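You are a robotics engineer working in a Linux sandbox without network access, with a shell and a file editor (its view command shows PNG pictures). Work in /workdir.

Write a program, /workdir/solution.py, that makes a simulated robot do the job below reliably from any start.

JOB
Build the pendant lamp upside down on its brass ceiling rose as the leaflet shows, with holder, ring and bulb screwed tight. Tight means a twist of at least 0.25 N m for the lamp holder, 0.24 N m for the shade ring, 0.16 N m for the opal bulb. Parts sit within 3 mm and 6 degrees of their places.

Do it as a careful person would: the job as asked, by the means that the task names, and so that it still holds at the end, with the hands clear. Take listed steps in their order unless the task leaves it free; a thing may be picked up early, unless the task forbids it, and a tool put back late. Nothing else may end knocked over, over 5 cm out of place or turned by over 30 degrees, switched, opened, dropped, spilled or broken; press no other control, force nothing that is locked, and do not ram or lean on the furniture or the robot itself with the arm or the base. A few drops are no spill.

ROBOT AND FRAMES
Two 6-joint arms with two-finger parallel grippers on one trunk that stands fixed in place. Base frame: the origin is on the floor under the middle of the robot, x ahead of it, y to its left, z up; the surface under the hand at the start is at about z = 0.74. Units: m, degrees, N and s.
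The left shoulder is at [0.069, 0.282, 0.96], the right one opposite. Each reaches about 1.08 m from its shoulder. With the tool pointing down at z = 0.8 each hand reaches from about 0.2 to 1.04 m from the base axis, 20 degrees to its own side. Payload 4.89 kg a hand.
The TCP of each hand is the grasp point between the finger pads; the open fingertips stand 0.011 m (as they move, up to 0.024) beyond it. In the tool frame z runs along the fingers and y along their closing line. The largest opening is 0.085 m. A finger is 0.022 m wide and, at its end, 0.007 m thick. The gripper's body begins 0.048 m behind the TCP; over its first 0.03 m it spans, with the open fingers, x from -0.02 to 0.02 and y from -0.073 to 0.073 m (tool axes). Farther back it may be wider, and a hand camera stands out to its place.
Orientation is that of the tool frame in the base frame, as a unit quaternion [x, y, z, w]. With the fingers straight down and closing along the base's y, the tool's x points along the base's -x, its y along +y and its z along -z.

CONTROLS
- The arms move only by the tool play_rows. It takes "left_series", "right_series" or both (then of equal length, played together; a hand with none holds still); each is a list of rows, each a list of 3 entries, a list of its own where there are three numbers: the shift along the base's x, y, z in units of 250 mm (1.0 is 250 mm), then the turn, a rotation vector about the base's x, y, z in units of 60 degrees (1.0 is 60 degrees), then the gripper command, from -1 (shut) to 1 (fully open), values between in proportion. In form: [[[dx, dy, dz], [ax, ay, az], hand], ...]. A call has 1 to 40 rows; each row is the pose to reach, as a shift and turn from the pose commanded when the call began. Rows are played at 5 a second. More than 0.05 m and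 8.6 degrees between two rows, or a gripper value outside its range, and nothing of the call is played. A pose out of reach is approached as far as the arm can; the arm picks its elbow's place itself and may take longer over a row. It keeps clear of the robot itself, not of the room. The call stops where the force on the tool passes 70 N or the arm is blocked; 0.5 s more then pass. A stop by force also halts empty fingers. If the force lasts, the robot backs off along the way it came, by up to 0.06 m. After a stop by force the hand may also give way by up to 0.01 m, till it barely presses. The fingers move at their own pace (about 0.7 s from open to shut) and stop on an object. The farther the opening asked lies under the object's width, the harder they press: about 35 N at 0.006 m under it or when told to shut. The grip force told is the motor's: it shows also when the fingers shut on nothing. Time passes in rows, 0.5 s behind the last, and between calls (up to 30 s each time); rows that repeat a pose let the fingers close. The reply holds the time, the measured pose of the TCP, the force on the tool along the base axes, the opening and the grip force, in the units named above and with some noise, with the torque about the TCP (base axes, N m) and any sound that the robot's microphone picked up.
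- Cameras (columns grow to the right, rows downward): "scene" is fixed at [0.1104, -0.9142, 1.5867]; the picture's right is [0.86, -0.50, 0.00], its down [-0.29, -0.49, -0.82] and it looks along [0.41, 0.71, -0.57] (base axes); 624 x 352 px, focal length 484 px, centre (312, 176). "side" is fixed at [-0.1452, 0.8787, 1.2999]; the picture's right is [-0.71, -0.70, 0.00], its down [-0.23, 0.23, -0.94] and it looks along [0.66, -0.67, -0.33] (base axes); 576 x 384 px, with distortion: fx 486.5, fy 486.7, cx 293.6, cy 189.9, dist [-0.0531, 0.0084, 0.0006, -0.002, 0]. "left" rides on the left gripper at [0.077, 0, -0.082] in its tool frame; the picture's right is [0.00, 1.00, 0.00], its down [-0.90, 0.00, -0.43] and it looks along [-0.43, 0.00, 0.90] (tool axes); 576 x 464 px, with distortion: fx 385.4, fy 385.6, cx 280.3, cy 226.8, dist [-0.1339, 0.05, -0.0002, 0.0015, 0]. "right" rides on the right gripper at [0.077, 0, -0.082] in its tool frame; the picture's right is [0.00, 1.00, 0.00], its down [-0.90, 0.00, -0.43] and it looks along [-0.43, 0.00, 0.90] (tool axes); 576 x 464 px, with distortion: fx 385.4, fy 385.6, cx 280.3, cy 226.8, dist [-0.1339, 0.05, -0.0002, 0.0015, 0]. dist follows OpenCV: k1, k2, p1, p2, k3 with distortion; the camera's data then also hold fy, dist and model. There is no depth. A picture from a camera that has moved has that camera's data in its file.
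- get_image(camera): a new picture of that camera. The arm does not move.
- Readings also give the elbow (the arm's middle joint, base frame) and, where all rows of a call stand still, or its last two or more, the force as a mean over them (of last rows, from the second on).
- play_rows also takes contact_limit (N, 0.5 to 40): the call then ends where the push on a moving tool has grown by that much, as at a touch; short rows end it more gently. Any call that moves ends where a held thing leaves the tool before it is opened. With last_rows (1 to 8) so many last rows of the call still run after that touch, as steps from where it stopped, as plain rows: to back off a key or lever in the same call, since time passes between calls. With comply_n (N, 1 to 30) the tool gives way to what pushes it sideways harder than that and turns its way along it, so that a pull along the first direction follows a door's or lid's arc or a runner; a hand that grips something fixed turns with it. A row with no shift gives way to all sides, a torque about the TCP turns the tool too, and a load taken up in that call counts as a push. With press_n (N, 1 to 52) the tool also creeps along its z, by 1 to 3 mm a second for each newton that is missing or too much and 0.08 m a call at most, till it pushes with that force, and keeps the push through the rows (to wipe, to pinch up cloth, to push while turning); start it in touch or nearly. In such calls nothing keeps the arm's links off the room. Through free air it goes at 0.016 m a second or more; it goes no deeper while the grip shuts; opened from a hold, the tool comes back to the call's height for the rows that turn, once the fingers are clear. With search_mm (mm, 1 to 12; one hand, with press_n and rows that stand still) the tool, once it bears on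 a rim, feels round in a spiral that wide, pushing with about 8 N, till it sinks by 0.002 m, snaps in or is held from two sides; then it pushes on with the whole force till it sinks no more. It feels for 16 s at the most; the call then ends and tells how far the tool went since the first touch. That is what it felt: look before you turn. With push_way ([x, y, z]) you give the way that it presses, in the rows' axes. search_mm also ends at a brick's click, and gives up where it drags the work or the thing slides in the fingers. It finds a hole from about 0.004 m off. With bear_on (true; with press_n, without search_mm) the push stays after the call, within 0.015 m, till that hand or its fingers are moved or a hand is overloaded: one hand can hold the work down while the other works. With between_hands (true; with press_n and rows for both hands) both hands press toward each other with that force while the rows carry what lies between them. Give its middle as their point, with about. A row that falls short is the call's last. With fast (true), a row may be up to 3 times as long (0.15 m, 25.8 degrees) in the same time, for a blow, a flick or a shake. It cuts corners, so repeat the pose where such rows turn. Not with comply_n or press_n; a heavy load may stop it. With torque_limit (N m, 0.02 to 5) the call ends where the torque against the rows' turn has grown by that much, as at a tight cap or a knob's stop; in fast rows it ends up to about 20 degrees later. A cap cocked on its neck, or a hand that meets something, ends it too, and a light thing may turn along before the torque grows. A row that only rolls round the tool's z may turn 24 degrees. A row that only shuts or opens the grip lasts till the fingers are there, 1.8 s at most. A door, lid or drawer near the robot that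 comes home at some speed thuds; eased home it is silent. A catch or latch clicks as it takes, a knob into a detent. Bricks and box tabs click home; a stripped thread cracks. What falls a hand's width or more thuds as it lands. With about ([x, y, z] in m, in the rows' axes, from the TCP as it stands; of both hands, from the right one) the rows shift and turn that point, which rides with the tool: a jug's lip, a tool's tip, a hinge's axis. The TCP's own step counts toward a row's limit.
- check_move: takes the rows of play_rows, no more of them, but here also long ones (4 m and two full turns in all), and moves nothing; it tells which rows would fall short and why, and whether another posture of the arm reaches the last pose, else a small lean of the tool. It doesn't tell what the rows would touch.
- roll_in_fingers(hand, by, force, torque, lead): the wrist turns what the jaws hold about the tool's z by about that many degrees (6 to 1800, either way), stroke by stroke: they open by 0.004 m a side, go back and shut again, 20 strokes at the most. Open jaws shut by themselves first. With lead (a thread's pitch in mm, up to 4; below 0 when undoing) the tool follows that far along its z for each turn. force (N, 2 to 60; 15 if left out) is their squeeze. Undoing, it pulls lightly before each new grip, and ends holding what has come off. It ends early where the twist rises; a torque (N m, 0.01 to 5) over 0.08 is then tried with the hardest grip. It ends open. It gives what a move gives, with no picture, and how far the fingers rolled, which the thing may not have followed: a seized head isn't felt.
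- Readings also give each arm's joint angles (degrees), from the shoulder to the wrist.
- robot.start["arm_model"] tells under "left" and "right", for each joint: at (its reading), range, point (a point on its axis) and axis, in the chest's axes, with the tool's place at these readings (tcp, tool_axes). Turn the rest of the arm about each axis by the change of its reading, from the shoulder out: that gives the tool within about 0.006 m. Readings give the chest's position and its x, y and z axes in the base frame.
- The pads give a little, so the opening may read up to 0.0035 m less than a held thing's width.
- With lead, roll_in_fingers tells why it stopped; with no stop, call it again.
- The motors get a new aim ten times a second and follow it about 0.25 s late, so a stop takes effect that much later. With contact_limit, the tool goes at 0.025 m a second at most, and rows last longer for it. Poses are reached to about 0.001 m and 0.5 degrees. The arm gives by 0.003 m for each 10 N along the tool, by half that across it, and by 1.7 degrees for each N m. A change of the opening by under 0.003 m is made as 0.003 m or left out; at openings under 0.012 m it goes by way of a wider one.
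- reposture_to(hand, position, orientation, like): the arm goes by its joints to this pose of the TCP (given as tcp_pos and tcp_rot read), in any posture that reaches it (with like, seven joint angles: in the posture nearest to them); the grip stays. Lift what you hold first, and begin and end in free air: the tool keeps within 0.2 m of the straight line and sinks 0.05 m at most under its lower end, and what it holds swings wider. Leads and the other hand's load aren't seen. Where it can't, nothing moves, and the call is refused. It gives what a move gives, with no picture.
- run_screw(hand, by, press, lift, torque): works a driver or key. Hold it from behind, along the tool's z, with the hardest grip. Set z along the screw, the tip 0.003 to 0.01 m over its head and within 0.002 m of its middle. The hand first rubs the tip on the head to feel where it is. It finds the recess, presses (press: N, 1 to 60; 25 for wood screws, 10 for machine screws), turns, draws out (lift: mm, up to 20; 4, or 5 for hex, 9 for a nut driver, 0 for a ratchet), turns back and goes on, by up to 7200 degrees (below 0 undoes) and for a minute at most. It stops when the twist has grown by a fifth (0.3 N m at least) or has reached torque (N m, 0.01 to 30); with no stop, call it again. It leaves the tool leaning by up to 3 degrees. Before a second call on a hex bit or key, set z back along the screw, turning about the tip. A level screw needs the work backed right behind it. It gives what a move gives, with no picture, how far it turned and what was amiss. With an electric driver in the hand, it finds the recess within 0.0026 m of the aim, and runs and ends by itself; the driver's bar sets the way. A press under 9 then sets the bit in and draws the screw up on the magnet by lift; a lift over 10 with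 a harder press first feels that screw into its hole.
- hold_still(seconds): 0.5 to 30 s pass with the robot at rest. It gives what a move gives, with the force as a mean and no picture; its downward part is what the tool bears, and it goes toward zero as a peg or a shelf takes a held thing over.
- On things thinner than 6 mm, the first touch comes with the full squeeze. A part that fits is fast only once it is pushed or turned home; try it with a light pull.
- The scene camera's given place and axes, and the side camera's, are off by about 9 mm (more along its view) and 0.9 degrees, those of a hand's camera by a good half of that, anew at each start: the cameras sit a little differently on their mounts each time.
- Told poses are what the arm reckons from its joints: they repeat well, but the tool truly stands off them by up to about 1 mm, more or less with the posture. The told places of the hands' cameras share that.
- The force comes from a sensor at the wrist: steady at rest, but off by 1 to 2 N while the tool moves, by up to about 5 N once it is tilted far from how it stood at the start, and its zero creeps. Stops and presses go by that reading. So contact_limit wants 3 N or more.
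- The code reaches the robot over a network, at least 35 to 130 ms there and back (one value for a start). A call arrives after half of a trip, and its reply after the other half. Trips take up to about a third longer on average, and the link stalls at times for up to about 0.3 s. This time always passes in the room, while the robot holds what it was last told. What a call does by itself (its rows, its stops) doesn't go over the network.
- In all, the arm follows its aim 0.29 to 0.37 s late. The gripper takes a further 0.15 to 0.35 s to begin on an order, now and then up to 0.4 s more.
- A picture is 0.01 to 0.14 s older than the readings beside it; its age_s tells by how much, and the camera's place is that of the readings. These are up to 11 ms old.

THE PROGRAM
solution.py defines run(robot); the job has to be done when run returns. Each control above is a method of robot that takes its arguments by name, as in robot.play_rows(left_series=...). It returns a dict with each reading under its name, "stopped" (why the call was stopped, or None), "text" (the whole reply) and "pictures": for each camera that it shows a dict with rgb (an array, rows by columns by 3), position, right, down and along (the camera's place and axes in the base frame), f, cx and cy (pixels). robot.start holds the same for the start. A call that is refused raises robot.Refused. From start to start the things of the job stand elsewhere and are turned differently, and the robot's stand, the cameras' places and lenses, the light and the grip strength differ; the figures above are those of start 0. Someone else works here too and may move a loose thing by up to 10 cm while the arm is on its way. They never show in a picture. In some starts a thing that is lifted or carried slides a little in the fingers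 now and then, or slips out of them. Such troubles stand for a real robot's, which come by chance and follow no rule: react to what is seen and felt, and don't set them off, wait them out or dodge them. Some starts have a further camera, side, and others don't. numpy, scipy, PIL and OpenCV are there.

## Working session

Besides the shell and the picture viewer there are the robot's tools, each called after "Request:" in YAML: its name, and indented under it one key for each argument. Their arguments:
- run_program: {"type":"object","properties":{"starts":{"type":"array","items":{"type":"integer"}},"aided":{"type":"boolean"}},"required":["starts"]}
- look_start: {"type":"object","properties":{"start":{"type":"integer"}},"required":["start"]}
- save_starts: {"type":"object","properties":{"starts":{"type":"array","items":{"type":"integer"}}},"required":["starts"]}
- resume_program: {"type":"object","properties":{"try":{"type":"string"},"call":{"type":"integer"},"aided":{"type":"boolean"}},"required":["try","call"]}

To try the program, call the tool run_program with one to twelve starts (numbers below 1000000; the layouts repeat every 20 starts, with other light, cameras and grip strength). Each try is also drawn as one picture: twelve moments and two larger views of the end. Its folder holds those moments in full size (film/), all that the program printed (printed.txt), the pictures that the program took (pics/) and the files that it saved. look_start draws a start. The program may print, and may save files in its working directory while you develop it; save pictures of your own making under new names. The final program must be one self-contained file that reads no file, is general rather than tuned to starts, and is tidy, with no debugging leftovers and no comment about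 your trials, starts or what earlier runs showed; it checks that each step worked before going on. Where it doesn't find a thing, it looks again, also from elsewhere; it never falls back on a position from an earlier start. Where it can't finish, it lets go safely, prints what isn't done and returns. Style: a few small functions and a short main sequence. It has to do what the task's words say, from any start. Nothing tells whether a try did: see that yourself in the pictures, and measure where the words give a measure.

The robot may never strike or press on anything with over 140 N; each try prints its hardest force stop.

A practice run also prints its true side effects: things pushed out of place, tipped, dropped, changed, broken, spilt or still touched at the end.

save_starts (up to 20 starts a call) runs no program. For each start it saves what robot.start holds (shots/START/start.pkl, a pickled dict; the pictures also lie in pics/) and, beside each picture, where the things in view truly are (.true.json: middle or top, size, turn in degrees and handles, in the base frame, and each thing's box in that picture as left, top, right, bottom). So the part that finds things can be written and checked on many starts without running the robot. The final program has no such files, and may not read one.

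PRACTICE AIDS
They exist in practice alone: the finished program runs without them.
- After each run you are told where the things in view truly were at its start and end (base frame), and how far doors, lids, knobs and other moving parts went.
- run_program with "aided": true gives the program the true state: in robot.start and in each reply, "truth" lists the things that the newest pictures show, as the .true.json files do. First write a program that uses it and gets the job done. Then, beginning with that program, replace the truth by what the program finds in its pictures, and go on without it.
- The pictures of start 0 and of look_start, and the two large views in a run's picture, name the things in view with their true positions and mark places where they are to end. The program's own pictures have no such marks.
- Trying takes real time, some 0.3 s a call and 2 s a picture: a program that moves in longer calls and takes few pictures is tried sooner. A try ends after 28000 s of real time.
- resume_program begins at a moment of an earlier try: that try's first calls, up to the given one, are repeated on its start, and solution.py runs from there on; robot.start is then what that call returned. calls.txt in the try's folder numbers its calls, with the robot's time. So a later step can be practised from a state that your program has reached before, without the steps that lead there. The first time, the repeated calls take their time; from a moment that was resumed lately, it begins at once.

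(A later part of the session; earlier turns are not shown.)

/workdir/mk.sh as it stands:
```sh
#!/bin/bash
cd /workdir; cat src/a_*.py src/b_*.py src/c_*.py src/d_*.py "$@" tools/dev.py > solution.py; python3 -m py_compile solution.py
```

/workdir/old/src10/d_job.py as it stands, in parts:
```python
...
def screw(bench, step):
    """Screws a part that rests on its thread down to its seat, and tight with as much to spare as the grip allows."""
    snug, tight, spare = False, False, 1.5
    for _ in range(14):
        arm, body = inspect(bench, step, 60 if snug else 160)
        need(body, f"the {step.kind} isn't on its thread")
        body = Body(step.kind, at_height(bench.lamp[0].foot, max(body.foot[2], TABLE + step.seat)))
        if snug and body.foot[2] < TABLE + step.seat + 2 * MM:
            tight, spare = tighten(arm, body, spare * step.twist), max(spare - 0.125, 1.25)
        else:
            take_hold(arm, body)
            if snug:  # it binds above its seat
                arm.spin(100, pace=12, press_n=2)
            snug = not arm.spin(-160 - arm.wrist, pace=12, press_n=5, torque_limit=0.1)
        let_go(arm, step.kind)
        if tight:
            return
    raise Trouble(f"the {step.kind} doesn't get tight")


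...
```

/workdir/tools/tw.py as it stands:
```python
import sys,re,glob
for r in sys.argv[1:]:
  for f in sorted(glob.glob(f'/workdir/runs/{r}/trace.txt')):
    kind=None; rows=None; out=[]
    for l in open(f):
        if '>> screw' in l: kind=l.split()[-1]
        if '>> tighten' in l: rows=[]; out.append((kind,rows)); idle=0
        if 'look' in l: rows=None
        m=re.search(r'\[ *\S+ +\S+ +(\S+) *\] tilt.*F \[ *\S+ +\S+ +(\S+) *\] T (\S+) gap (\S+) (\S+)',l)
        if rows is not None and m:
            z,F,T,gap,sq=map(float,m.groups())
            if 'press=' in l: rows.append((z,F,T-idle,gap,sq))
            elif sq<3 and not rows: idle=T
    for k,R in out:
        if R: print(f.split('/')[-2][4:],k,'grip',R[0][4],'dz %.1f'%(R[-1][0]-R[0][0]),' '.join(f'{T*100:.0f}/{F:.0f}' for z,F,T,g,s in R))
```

```bash
cd /workdir; sed -i 's/max(spare - 0.125, 1.25)/max(spare - 0.125, 1.1)/' src/d_job.py; grep -n "spare - 0.125" src/d_job.py; grep -c "40, 34, 28, 21" src/a_shapes.py; python3 tools/tw.py '0[234]*' 2>/dev/null | awk '$2=="holder"{print $4}' | sort -n | uniq | head -8 | tr '\n' ' '; ./mk.sh
```

```text
436:            tight, spare = tighten(arm, body, spare * step.twist), max(spare - 0.125, 1.1)
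1
19.6 20.3 21.4 21.5 21.7 21.8 22.0 22.7 
```

Request:
run_program:
  starts: [120,121,122,123,124,125,126,127,128,129,130,131]
  aided: true

```text
start 120: the program ran to its end; ended at 1730 s after 986 calls; force stops 0; side effects: lamp bulb broken; picture: runs/045_start120/film.png
truly, at the start (base frame, m): brass ceiling rose middle [0.707, -0.062, 0.789], turned -17.0 degrees; brass collar middle [0.547, 0.011, 0.748], turned 63.0 degrees; walnut sleeve middle [0.785, 0.295, 0.757], turned -116.0 degrees; knurled spacer middle [0.641, 0.339, 0.747], turned -71.0 degrees; brass gallery middle [0.633, 0.101, 0.75], turned -91.0 degrees; shade gasket middle [0.793, 0.187, 0.757], turned -110.0 degrees; shade gasket middle [0.761, 0.101, 0.757], turned -110.0 degrees; green glass shade middle [0.734, -0.273, 0.764], turned -11.0 degrees; lamp holder middle [0.59, 0.266, 0.768], turned 88.0 degrees; shade ring middle [0.532, 0.115, 0.747], turned -116.0 degrees; opal bulb middle [0.535, -0.22, 0.761], turned -105.0 degrees; bulb holder middle [0.565, -0.31, 0.752], turned -90.0 degrees; gasket holder middle [0.777, 0.144, 0.747], turned -110.0 degrees
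truly, at the end (base frame, m): brass ceiling rose middle [0.707, -0.064, 0.789], turned -48.0 degrees; brass collar middle [0.707, -0.064, 0.77], turned 22.0 degrees; walnut sleeve middle [0.707, -0.064, 0.795], turned 176.0 degrees; knurled spacer middle [0.707, -0.064, 0.819], turned -119.0 degrees; brass gallery middle [0.706, -0.064, 0.836], turned -137.0 degrees; shade gasket middle [0.706, -0.063, 0.864], turned -161.0 degrees; shade gasket middle [0.707, -0.063, 0.856], turned -154.0 degrees; green glass shade middle [0.705, -0.065, 0.882], turned -27.0 degrees; lamp holder middle [0.707, -0.064, 0.857], turned 7.0 degrees; shade ring middle [0.707, -0.064, 0.873], turned -177.0 degrees; opal bulb middle [11.212, -2.802, -59.989], turned -64.0 degrees; bulb holder middle [0.565, -0.31, 0.752], turned -90.0 degrees
Trouble: the right arm stopped in row 6 (right hand): the held thing left the tool; the commanded pose is now 
Trouble: the bulb is nowhere to be seen.
Trouble: the bulb is nowhere to be seen.
Trouble: the bulb is nowhere to be seen.
Trouble: the bulb is nowhere to be seen.
Trouble: the right arm stopped in row 6 (right hand): the held thing left the tool; the commanded pose is now 
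Trouble: the bulb is nowhere to be seen.
Trouble: the bulb is nowhere to be seen.
Trouble: the bulb is nowhere to be seen.
Trouble: the bulb is nowhere to be seen.
Trouble: the bulb is nowhere to be seen.
Not fitted: bulb.

start 121: the program ran to its end; ended at 1555 s after 878 calls; force stops 0; side effects: none; picture: runs/045_start121/film.png
truly, at the start (base frame, m): brass ceiling rose middle [0.748, 0.065, 0.789], turned 67.0 degrees; brass collar middle [0.709, 0.181, 0.748], turned 116.0 degrees; walnut sleeve middle [0.577, 0.1, 0.757], turned -1.0 degrees; knurled spacer middle [0.967, 0.188, 0.747], turned 82.0 degrees; brass gallery middle [0.875, 0.101, 0.75], turned 177.0 degrees; shade gasket middle [0.832, 0.311, 0.757], turned -79.0 degrees; shade gasket middle [0.85, 0.221, 0.757], turned -79.0 degrees; green glass shade middle [0.863, -0.184, 0.764], turned -56.0 degrees; lamp holder middle [0.706, 0.28, 0.768], turned -166.0 degrees; shade ring middle [0.608, -0.118, 0.747], turned -9.0 degrees; opal bulb middle [0.677, -0.164, 0.761], turned 158.0 degrees; bulb holder middle [0.665, -0.26, 0.752], turned -90.0 degrees
truly, at the end (base frame, m): brass ceiling rose middle [0.743, 0.069, 0.789], turned 23.0 degrees; brass collar middle [0.743, 0.069, 0.77], turned 84.0 degrees; walnut sleeve middle [0.743, 0.069, 0.795], turned -21.0 degrees; knurled spacer middle [0.743, 0.069, 0.819], turned 47.0 degrees; brass gallery middle [0.743, 0.069, 0.836], turned 127.0 degrees; shade gasket middle [0.742, 0.068, 0.864], turned 167.0 degrees; shade gasket middle [0.742, 0.069, 0.856], turned -164.0 degrees; green glass shade middle [0.743, 0.069, 0.882], turned -99.0 degrees; lamp holder middle [0.743, 0.069, 0.857], turned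 97.0 degrees; shade ring middle [0.743, 0.069, 0.873], turned -51.0 degrees; opal bulb middle [0.743, 0.069, 0.904], turned -179.0 degrees; bulb holder middle [0.665, -0.26, 0.752], turned -90.0 degrees
Trouble: the left arm stopped in row 4 (left hand): the held thing left the tool; the commanded pose is now th
Trouble: the left arm stopped in row 13 (left hand): the held thing left the tool; the commanded pose is now t
Trouble: the gasket isn't where it seems to be.
Trouble: the fingers didn't get hold of the gasket.
The lamp is built.

start 122: the program ran to its end; ended at 1317 s after 709 calls; force stops 0; side effects: none; picture: runs/045_start122/film.png
truly, at the start (base frame, m): brass ceiling rose middle [0.674, -0.086, 0.789], turned 144.0 degrees; brass collar middle [0.61, 0.134, 0.748], turned -145.0 degrees; walnut sleeve middle [0.76, 0.263, 0.757], turned -13.0 degrees; knurled spacer middle [0.711, 0.205, 0.747], turned 9.0 degrees; brass gallery middle [0.769, 0.402, 0.75], turned -70.0 degrees; shade gasket middle [0.884, 0.228, 0.757], turned -88.0 degrees; shade gasket middle [0.887, 0.136, 0.757], turned -88.0 degrees; green glass shade middle [0.834, -0.35, 0.764], turned 135.0 degrees; lamp holder middle [0.767, 0.07, 0.768], turned 41.0 degrees; shade ring middle [0.865, 0.019, 0.747], turned -170.0 degrees; opal bulb middle [0.835, -0.104, 0.761], turned -4.0 degrees; bulb holder middle [0.665, -0.26, 0.752], turned -90.0 degrees
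truly, at the end (base frame, m): brass ceiling rose middle [0.66, -0.066, 0.789], turned -25.0 degrees; brass collar middle [0.66, -0.066, 0.77], turned 47.0 degrees; walnut sleeve middle [0.66, -0.066, 0.795], turned 137.0 degrees; knurled spacer middle [0.66, -0.065, 0.819], turned 130.0 degrees; brass gallery middle [0.66, -0.066, 0.836], turned 75.0 degrees; shade gasket middle [0.661, -0.065, 0.864], turned -72.0 degrees; shade gasket middle [0.659, -0.066, 0.856], turned 128.0 degrees; green glass shade middle [0.659, -0.064, 0.882], turned 61.0 degrees; lamp holder middle [0.66, -0.066, 0.857], turned -153.0 degrees; shade ring middle [0.66, -0.066, 0.873], turned 59.0 degrees; opal bulb middle [0.66, -0.066, 0.904], turned 142.0 degrees; bulb holder middle [0.664, -0.259, 0.752], turned -90.0 degrees
Trouble: the right arm stopped in row 4 (right hand): the held thing left the tool; the commanded pose is now 
Trouble: the left arm stopped in row 9 (left hand): the held thing left the tool; the commanded pose is now th
The lamp is built.

start 123: the program ran to its end; ended at 1033 s after 612 calls; force stops 0; side effects: none; picture: runs/045_start123/film.png
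truly, at the start (base frame, m): brass ceiling rose middle [0.744, 0.062, 0.789], turned -100.0 degrees; brass collar middle [0.868, 0.211, 0.748], turned 37.0 degrees; walnut sleeve middle [0.754, 0.272, 0.757], turned 164.0 degrees; knurled spacer middle [0.607, 0.228, 0.747], turned 69.0 degrees; brass gallery middle [0.919, 0.026, 0.75], turned -158.0 degrees; shade gasket middle [0.911, 0.392, 0.757], turned -105.0 degrees; shade gasket middle [0.887, 0.303, 0.757], turned -105.0 degrees; green glass shade middle [0.808, -0.246, 0.764], turned 176.0 degrees; lamp holder middle [0.672, 0.387, 0.768], turned -110.0 degrees; shade ring middle [0.607, 0.002, 0.747], turned -55.0 degrees; opal bulb middle [0.679, -0.275, 0.761], turned 1.0 degrees; bulb holder middle [0.665, -0.16, 0.752], turned -90.0 degrees; gasket holder middle [0.899, 0.348, 0.747], turned -105.0 degrees
truly, at the end (base frame, m): brass ceiling rose middle [0.739, 0.059, 0.789], turned -138.0 degrees; brass collar middle [0.739, 0.059, 0.77], turned -41.0 degrees; walnut sleeve middle [0.739, 0.059, 0.795], turned 99.0 degrees; knurled spacer middle [0.739, 0.06, 0.819], turned 8.0 degrees; brass gallery middle [0.739, 0.059, 0.836], turned 172.0 degrees; shade gasket middle [0.739, 0.059, 0.864], turned -162.0 degrees; shade gasket middle [0.738, 0.059, 0.856], turned -158.0 degrees; green glass shade middle [0.738, 0.058, 0.882], turned 153.0 degrees; lamp holder middle [0.739, 0.059, 0.857], turned 158.0 degrees; shade ring middle [0.739, 0.059, 0.873], turned -119.0 degrees; opal bulb middle [0.739, 0.059, 0.904], turned 151.0 degrees
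The lamp is built.

start 124: the program ran to its end; ended at 1088 s after 620 calls; force stops 0; side effects: none; picture: runs/045_start124/film.png
truly, at the start (base frame, m): brass ceiling rose middle [0.8, 0.097, 0.789], turned 76.0 degrees; brass collar middle [0.916, -0.001, 0.748], turned -107.0 degrees; walnut sleeve middle [0.97, 0.313, 0.757], turned 48.0 degrees; knurled spacer middle [0.636, 0.323, 0.747], turned -32.0 degrees; brass gallery middle [0.683, 0.237, 0.75], turned 3.0 degrees; shade gasket middle [0.888, 0.347, 0.757], turned -96.0 degrees; shade gasket middle [0.879, 0.256, 0.757], turned -96.0 degrees; green glass shade middle [0.809, -0.168, 0.764], turned 87.0 degrees; lamp holder middle [0.59, 0.193, 0.768], turned -175.0 degrees; shade ring middle [0.923, 0.159, 0.747], turned 62.0 degrees; opal bulb middle [0.642, 0.026, 0.76], turned 68.0 degrees; bulb holder middle [0.665, -0.21, 0.752], turned -90.0 degrees; gasket holder middle [0.883, 0.301, 0.747], turned -96.0 degrees
truly, at the end (base frame, m): brass ceiling rose middle [0.77, 0.067, 0.789], turned 60.0 degrees; brass collar middle [0.77, 0.066, 0.77], turned -133.0 degrees; walnut sleeve middle [0.77, 0.067, 0.795], turned 12.0 degrees; knurled spacer middle [0.77, 0.067, 0.819], turned -28.0 degrees; brass gallery middle [0.769, 0.067, 0.836], turned -33.0 degrees; shade gasket middle [0.77, 0.067, 0.864], turned -120.0 degrees; shade gasket middle [0.769, 0.066, 0.856], turned -131.0 degrees; green glass shade middle [0.769, 0.066, 0.882], turned 77.0 degrees; lamp holder middle [0.77, 0.067, 0.857], turned 148.0 degrees; shade ring middle [0.77, 0.067, 0.873], turned 32.0 degrees; opal bulb middle [0.77, 0.067, 0.904], turned -173.0 degrees
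The lamp is built.

start 125: the program ran to its end; ended at 1113 s after 616 calls; force stops 0; side effects: none; picture: runs/045_start125/film.png
truly, at the start (base frame, m): brass ceiling rose middle [0.526, -0.074, 0.789], turned -25.0 degrees; brass collar middle [0.667, 0.034, 0.748], turned -116.0 degrees; walnut sleeve middle [0.532, 0.247, 0.757], turned -3.0 degrees; knurled spacer middle [0.558, 0.327, 0.747], turned 31.0 degrees; brass gallery middle [0.505, 0.395, 0.75], turned -168.0 degrees; shade gasket middle [0.795, 0.314, 0.757], turned -60.0 degrees; shade gasket middle [0.841, 0.235, 0.757], turned -60.0 degrees; green glass shade middle [0.794, -0.202, 0.764], turned -120.0 degrees; lamp holder middle [0.649, 0.46, 0.768], turned -136.0 degrees; shade ring middle [0.828, 0.055, 0.747], turned 45.0 degrees; opal bulb middle [0.616, -0.291, 0.761], turned 102.0 degrees; bulb holder middle [0.565, -0.21, 0.752], turned -90.0 degrees
truly, at the end (base frame, m): brass ceiling rose middle [0.523, -0.075, 0.789], turned -69.0 degrees; brass collar middle [0.523, -0.075, 0.77], turned -171.0 degrees; walnut sleeve middle [0.523, -0.075, 0.795], turned -68.0 degrees; knurled spacer middle [0.523, -0.074, 0.819], turned -34.0 degrees; brass gallery middle [0.523, -0.074, 0.836], turned 92.0 degrees; shade gasket middle [0.522, -0.074, 0.864], turned 177.0 degrees; shade gasket middle [0.523, -0.074, 0.856], turned 176.0 degrees; green glass shade middle [0.522, -0.075, 0.882], turned -147.0 degrees; lamp holder middle [0.523, -0.075, 0.857], turned 108.0 degrees; shade ring middle [0.523, -0.075, 0.873], turned -28.0 degrees; opal bulb middle [0.523, -0.075, 0.904], turned 92.0 degrees; bulb holder middle [0.564, -0.21, 0.752], turned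 -90.0 degrees
The lamp is built.

start 126: the program ran to its end; ended at 989 s after 608 calls; force stops 0; side effects: none; picture: runs/045_start126/film.png
truly, at the start (base frame, m): brass ceiling rose middle [0.629, 0.155, 0.789], turned 27.0 degrees; brass collar middle [0.748, 0.434, 0.748], turned -142.0 degrees; walnut sleeve middle [0.895, 0.422, 0.757], turned -107.0 degrees; knurled spacer middle [0.66, 0.324, 0.747], turned -87.0 degrees; brass gallery middle [0.771, 0.247, 0.75], turned 165.0 degrees; shade gasket middle [0.878, 0.282, 0.757], turned -89.0 degrees; shade gasket middle [0.88, 0.19, 0.757], turned -89.0 degrees; green glass shade middle [0.803, 0.033, 0.764], turned 93.0 degrees; lamp holder middle [0.783, 0.354, 0.768], turned -103.0 degrees; shade ring middle [0.904, -0.161, 0.747], turned 23.0 degrees; opal bulb middle [0.644, -0.048, 0.761], turned 174.0 degrees; bulb holder middle [0.665, -0.21, 0.752], turned -90.0 degrees
truly, at the end (base frame, m): brass ceiling rose middle [0.63, 0.163, 0.789], turned -12.0 degrees; brass collar middle [0.629, 0.164, 0.77], turned -175.0 degrees; walnut sleeve middle [0.63, 0.164, 0.795], turned -161.0 degrees; knurled spacer middle [0.63, 0.163, 0.819], turned -138.0 degrees; brass gallery middle [0.63, 0.164, 0.836], turned 99.0 degrees; shade gasket middle [0.629, 0.163, 0.864], turned -143.0 degrees; shade gasket middle [0.629, 0.162, 0.856], turned -137.0 degrees; green glass shade middle [0.63, 0.164, 0.882], turned 65.0 degrees; lamp holder middle [0.63, 0.163, 0.857], turned -172.0 degrees; shade ring middle [0.63, 0.163, 0.873], turned 3.0 degrees; opal bulb middle [0.63, 0.163, 0.904], turned -146.0 degrees
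The lamp is built.

start 127: the program ran to its end; ended at 1200 s after 681 calls; force stops 0; side effects: none; picture: runs/045_start127/film.png
truly, at the start (base frame, m): brass ceiling rose middle [0.783, -0.021, 0.789], turned 144.0 degrees; brass collar middle [0.75, 0.327, 0.748], turned 106.0 degrees; walnut sleeve middle [0.638, -0.133, 0.757], turned -72.0 degrees; knurled spacer middle [0.646, 0.223, 0.747], turned -91.0 degrees; brass gallery middle [0.594, 0.048, 0.75], turned -102.0 degrees; shade gasket middle [0.782, 0.216, 0.757], turned -76.0 degrees; shade gasket middle [0.804, 0.127, 0.757], turned -76.0 degrees; green glass shade middle [0.744, -0.286, 0.764], turned -72.0 degrees; lamp holder middle [0.536, 0.2, 0.768], turned 40.0 degrees; shade ring middle [0.577, -0.411, 0.747], turned 119.0 degrees; opal bulb middle [0.545, -0.121, 0.761], turned 155.0 degrees; bulb holder middle [0.565, -0.31, 0.752], turned -90.0 degrees
truly, at the end (base frame, m): brass ceiling rose middle [0.771, -0.029, 0.789], turned 96.0 degrees; brass collar middle [0.771, -0.029, 0.77], turned 6.0 degrees; walnut sleeve middle [0.771, -0.029, 0.795], turned -105.0 degrees; knurled spacer middle [0.771, -0.028, 0.819], turned -159.0 degrees; brass gallery middle [0.771, -0.029, 0.836], turned -142.0 degrees; shade gasket middle [0.77, -0.029, 0.864], turned -180.0 degrees; shade gasket middle [0.771, -0.028, 0.856], turned -173.0 degrees; green glass shade middle [0.77, -0.03, 0.882], turned -98.0 degrees; lamp holder middle [0.771, -0.029, 0.857], turned -32.0 degrees; shade ring middle [0.771, -0.029, 0.873], turned 112.0 degrees; opal bulb middle [0.771, -0.029, 0.904], turned 170.0 degrees; bulb holder middle [0.565, -0.309, 0.752], turned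 -90.0 degrees
Trouble: the right arm stopped in row 5 (right hand): the held thing left the tool; the commanded pose is now 
Trouble: the left arm stopped in row 3 (left hand): the held thing left the tool; the commanded pose is now th
The lamp is built.

start 128: the program ran to its end; ended at 1433 s after 776 calls; force stops 0; side effects: none; picture: runs/045_start128/film.png
truly, at the start (base frame, m): brass ceiling rose middle [0.798, -0.011, 0.789], turned 102.0 degrees; brass collar middle [0.523, 0.237, 0.748], turned 150.0 degrees; walnut sleeve middle [0.501, 0.135, 0.757], turned 43.0 degrees; knurled spacer middle [0.571, 0.419, 0.747], turned -37.0 degrees; brass gallery middle [0.556, 0.009, 0.75], turned 42.0 degrees; shade gasket middle [0.671, 0.257, 0.757], turned -124.0 degrees; shade gasket middle [0.62, 0.181, 0.757], turned -124.0 degrees; green glass shade middle [0.732, -0.197, 0.764], turned 69.0 degrees; lamp holder middle [0.656, -0.04, 0.768], turned 152.0 degrees; shade ring middle [0.532, -0.091, 0.747], turned -80.0 degrees; opal bulb middle [0.499, -0.172, 0.761], turned 34.0 degrees; gasket holder middle [0.646, 0.219, 0.747], turned -124.0 degrees; bulb holder middle [0.565, -0.21, 0.752], turned -90.0 degrees
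truly, at the end (base frame, m): brass ceiling rose middle [0.781, 0.009, 0.789], turned -23.0 degrees; brass collar middle [0.781, 0.009, 0.77], turned 56.0 degrees; walnut sleeve middle [0.781, 0.009, 0.795], turned -106.0 degrees; knurled spacer middle [0.781, 0.01, 0.819], turned 111.0 degrees; brass gallery middle [0.781, 0.009, 0.836], turned -73.0 degrees; shade gasket middle [0.78, 0.01, 0.864], turned 139.0 degrees; shade gasket middle [0.782, 0.009, 0.856], turned 147.0 degrees; green glass shade middle [0.78, 0.011, 0.882], turned -21.0 degrees; lamp holder middle [0.781, 0.009, 0.857], turned 15.0 degrees; shade ring middle [0.781, 0.009, 0.873], turned 165.0 degrees; opal bulb middle [0.781, 0.009, 0.904], turned 116.0 degrees; bulb holder middle [0.565, -0.209, 0.752], turned -90.0 degrees
Trouble: the left arm stopped in row 4 (left hand): the held thing left the tool; the commanded pose is now th
Trouble: the left arm stopped in row 6 (left hand): the held thing left the tool; the commanded pose is now th
Trouble: the left arm stopped in row 4 (left hand): the held thing left the tool; the commanded pose is now th
Trouble: the fingers met something on their way to the gasket.
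Trouble: the fingers met something on their way to the gasket.
Trouble: the fingers met something on their way to the gasket.
The lamp is built.

start 129: the program ran to its end; ended at 1137 s after 673 calls; force stops 0; side effects: none; picture: runs/045_start129/film.png
truly, at the start (base frame, m): brass ceiling rose middle [0.844, 0.04, 0.789], turned -80.0 degrees; brass collar middle [0.74, 0.065, 0.748], turned -88.0 degrees; walnut sleeve middle [0.907, 0.153, 0.757], turned 52.0 degrees; knurled spacer middle [0.894, 0.332, 0.747], turned 36.0 degrees; brass gallery middle [0.71, -0.01, 0.75], turned -29.0 degrees; shade gasket middle [0.714, 0.323, 0.757], turned -89.0 degrees; shade gasket middle [0.716, 0.231, 0.757], turned -89.0 degrees; green glass shade middle [0.831, -0.164, 0.764], turned -91.0 degrees; lamp holder middle [0.642, 0.419, 0.768], turned 179.0 degrees; shade ring middle [0.601, -0.003, 0.747], turned 83.0 degrees; opal bulb middle [0.702, -0.182, 0.76], turned 32.0 degrees; bulb holder middle [0.615, -0.21, 0.752], turned -90.0 degrees; gasket holder middle [0.715, 0.277, 0.747], turned -89.0 degrees
truly, at the end (base frame, m): brass ceiling rose middle [0.731, 0.102, 0.789], turned -166.0 degrees; brass collar middle [0.731, 0.102, 0.77], turned -163.0 degrees; walnut sleeve middle [0.73, 0.102, 0.795], turned -19.0 degrees; knurled spacer middle [0.731, 0.102, 0.819], turned -72.0 degrees; brass gallery middle [0.73, 0.102, 0.836], turned -96.0 degrees; shade gasket middle [0.73, 0.102, 0.864], turned 178.0 degrees; shade gasket middle [0.73, 0.102, 0.856], turned 180.0 degrees; green glass shade middle [0.729, 0.103, 0.882], turned -156.0 degrees; lamp holder middle [0.731, 0.102, 0.857], turned 50.0 degrees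; shade ring middle [0.731, 0.102, 0.873], turned 22.0 degrees; opal bulb middle [0.731, 0.102, 0.904], turned 176.0 degrees; bulb holder middle [0.614, -0.21, 0.752], turned -90.0 degrees
The lamp is built.

start 130: the program ran to its end; ended at 1082 s after 606 calls; force stops 0; side effects: none; picture: runs/045_start130/film.png
truly, at the start (base frame, m): brass ceiling rose middle [0.686, 0.088, 0.789], turned 104.0 degrees; brass collar middle [0.506, -0.005, 0.748], turned 53.0 degrees; walnut sleeve middle [0.552, 0.063, 0.757], turned -143.0 degrees; knurled spacer middle [0.611, 0.202, 0.747], turned -107.0 degrees; brass gallery middle [0.656, 0.308, 0.75], turned -65.0 degrees; shade gasket middle [0.761, 0.401, 0.757], turned -91.0 degrees; shade gasket middle [0.758, 0.309, 0.757], turned -91.0 degrees; green glass shade middle [0.746, -0.083, 0.764], turned -86.0 degrees; lamp holder middle [0.522, 0.363, 0.768], turned -7.0 degrees; shade ring middle [0.546, 0.275, 0.747], turned 107.0 degrees; opal bulb middle [0.593, -0.065, 0.76], turned -155.0 degrees; bulb holder middle [0.565, -0.16, 0.752], turned -90.0 degrees; gasket holder middle [0.76, 0.355, 0.747], turned -91.0 degrees
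truly, at the end (base frame, m): brass ceiling rose middle [0.679, 0.087, 0.789], turned 41.0 degrees; brass collar middle [0.678, 0.088, 0.77], turned 9.0 degrees; walnut sleeve middle [0.679, 0.087, 0.795], turned 153.0 degrees; knurled spacer middle [0.679, 0.087, 0.819], turned -176.0 degrees; brass gallery middle [0.679, 0.088, 0.836], turned -149.0 degrees; shade gasket middle [0.678, 0.087, 0.864], turned -160.0 degrees; shade gasket middle [0.679, 0.087, 0.856], turned -164.0 degrees; green glass shade middle [0.678, 0.088, 0.882], turned -129.0 degrees; lamp holder middle [0.679, 0.087, 0.857], turned -123.0 degrees; shade ring middle [0.679, 0.087, 0.873], turned 18.0 degrees; opal bulb middle [0.679, 0.087, 0.904], turned 158.0 degrees
The lamp is built.

start 131: the program ran to its end; ended at 1166 s after 702 calls; force stops 0; side effects: none; picture: runs/045_start131/film.png
truly, at the start (base frame, m): brass ceiling rose middle [0.709, -0.004, 0.789], turned 0.0 degrees; brass collar middle [0.911, 0.048, 0.748], turned 126.0 degrees; walnut sleeve middle [0.974, 0.144, 0.757], turned 148.0 degrees; knurled spacer middle [0.728, 0.258, 0.747], turned 78.0 degrees; brass gallery middle [0.593, 0.062, 0.75], turned -72.0 degrees; shade gasket middle [0.853, 0.231, 0.757], turned -90.0 degrees; shade gasket middle [0.854, 0.139, 0.757], turned -90.0 degrees; green glass shade middle [0.858, -0.379, 0.764], turned 10.0 degrees; lamp holder middle [0.629, 0.244, 0.768], turned 101.0 degrees; shade ring middle [0.87, -0.047, 0.747], turned -94.0 degrees; opal bulb middle [0.735, -0.114, 0.761], turned 175.0 degrees; bulb holder middle [0.665, -0.31, 0.752], turned -90.0 degrees
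truly, at the end (base frame, m): brass ceiling rose middle [0.705, -0.006, 0.789], turned -46.0 degrees; brass collar middle [0.705, -0.006, 0.77], turned 65.0 degrees; walnut sleeve middle [0.705, -0.005, 0.795], turned 51.0 degrees; knurled spacer middle [0.705, -0.005, 0.819], turned 19.0 degrees; brass gallery middle [0.705, -0.006, 0.836], turned -124.0 degrees; shade gasket middle [0.704, -0.006, 0.864], turned -161.0 degrees; shade gasket middle [0.704, -0.006, 0.856], turned -161.0 degrees; green glass shade middle [0.705, -0.007, 0.882], turned -6.0 degrees; lamp holder middle [0.705, -0.006, 0.857], turned 19.0 degrees; shade ring middle [0.705, -0.006, 0.873], turned -62.0 degrees; opal bulb middle [0.705, -0.006, 0.904], turned 179.0 degrees; bulb holder middle [0.665, -0.31, 0.752], turned -90.0 degrees
Trouble: the left arm stopped in row 5 (left hand): the held thing left the tool; the commanded pose is now th
Trouble: the right arm stopped in row 5 (right hand): the held thing left the tool; the commanded pose is now 
The lamp is built.
```

```bash
cd /workdir && ls && wc -l src/* && cat final.sh mk.sh tr.sh
```

```text
__pycache__
dr.sh
final.sh
last.sh
mk.sh
old
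pics
runs
shots
solution.py
src
start0
tmp
tools
tr.sh
  192 src/a_shapes.py
  280 src/b_view.py
  170 src/c_arm.py
  594 src/d_job.py
 1236 total
#!/bin/bash
cd /workdir; cat src/a_*.py src/b_*.py src/c_*.py src/d_*.py > solution.py; python3 -m py_compile solution.py; wc -l solution.py; md5sum solution.py
#!/bin/bash
cd /workdir; cat src/a_*.py src/b_*.py src/c_*.py src/d_*.py "$@" tools/dev.py > solution.py; python3 -m py_compile solution.py
#!/bin/bash
# usage: tr.sh run pattern before after [p]   (p: with plays)
d=$(ls -d /workdir/runs/*$([[ $1 == *_* ]] && echo $1 || echo _start$1) | tail -1)
if [ -n "$5" ]; then cat $d/trace.txt; else grep -v '    play' $d/trace.txt; fi | grep -m1 -B$3 -A$4 -- "$2" | cut -c1-${W:-170}
```

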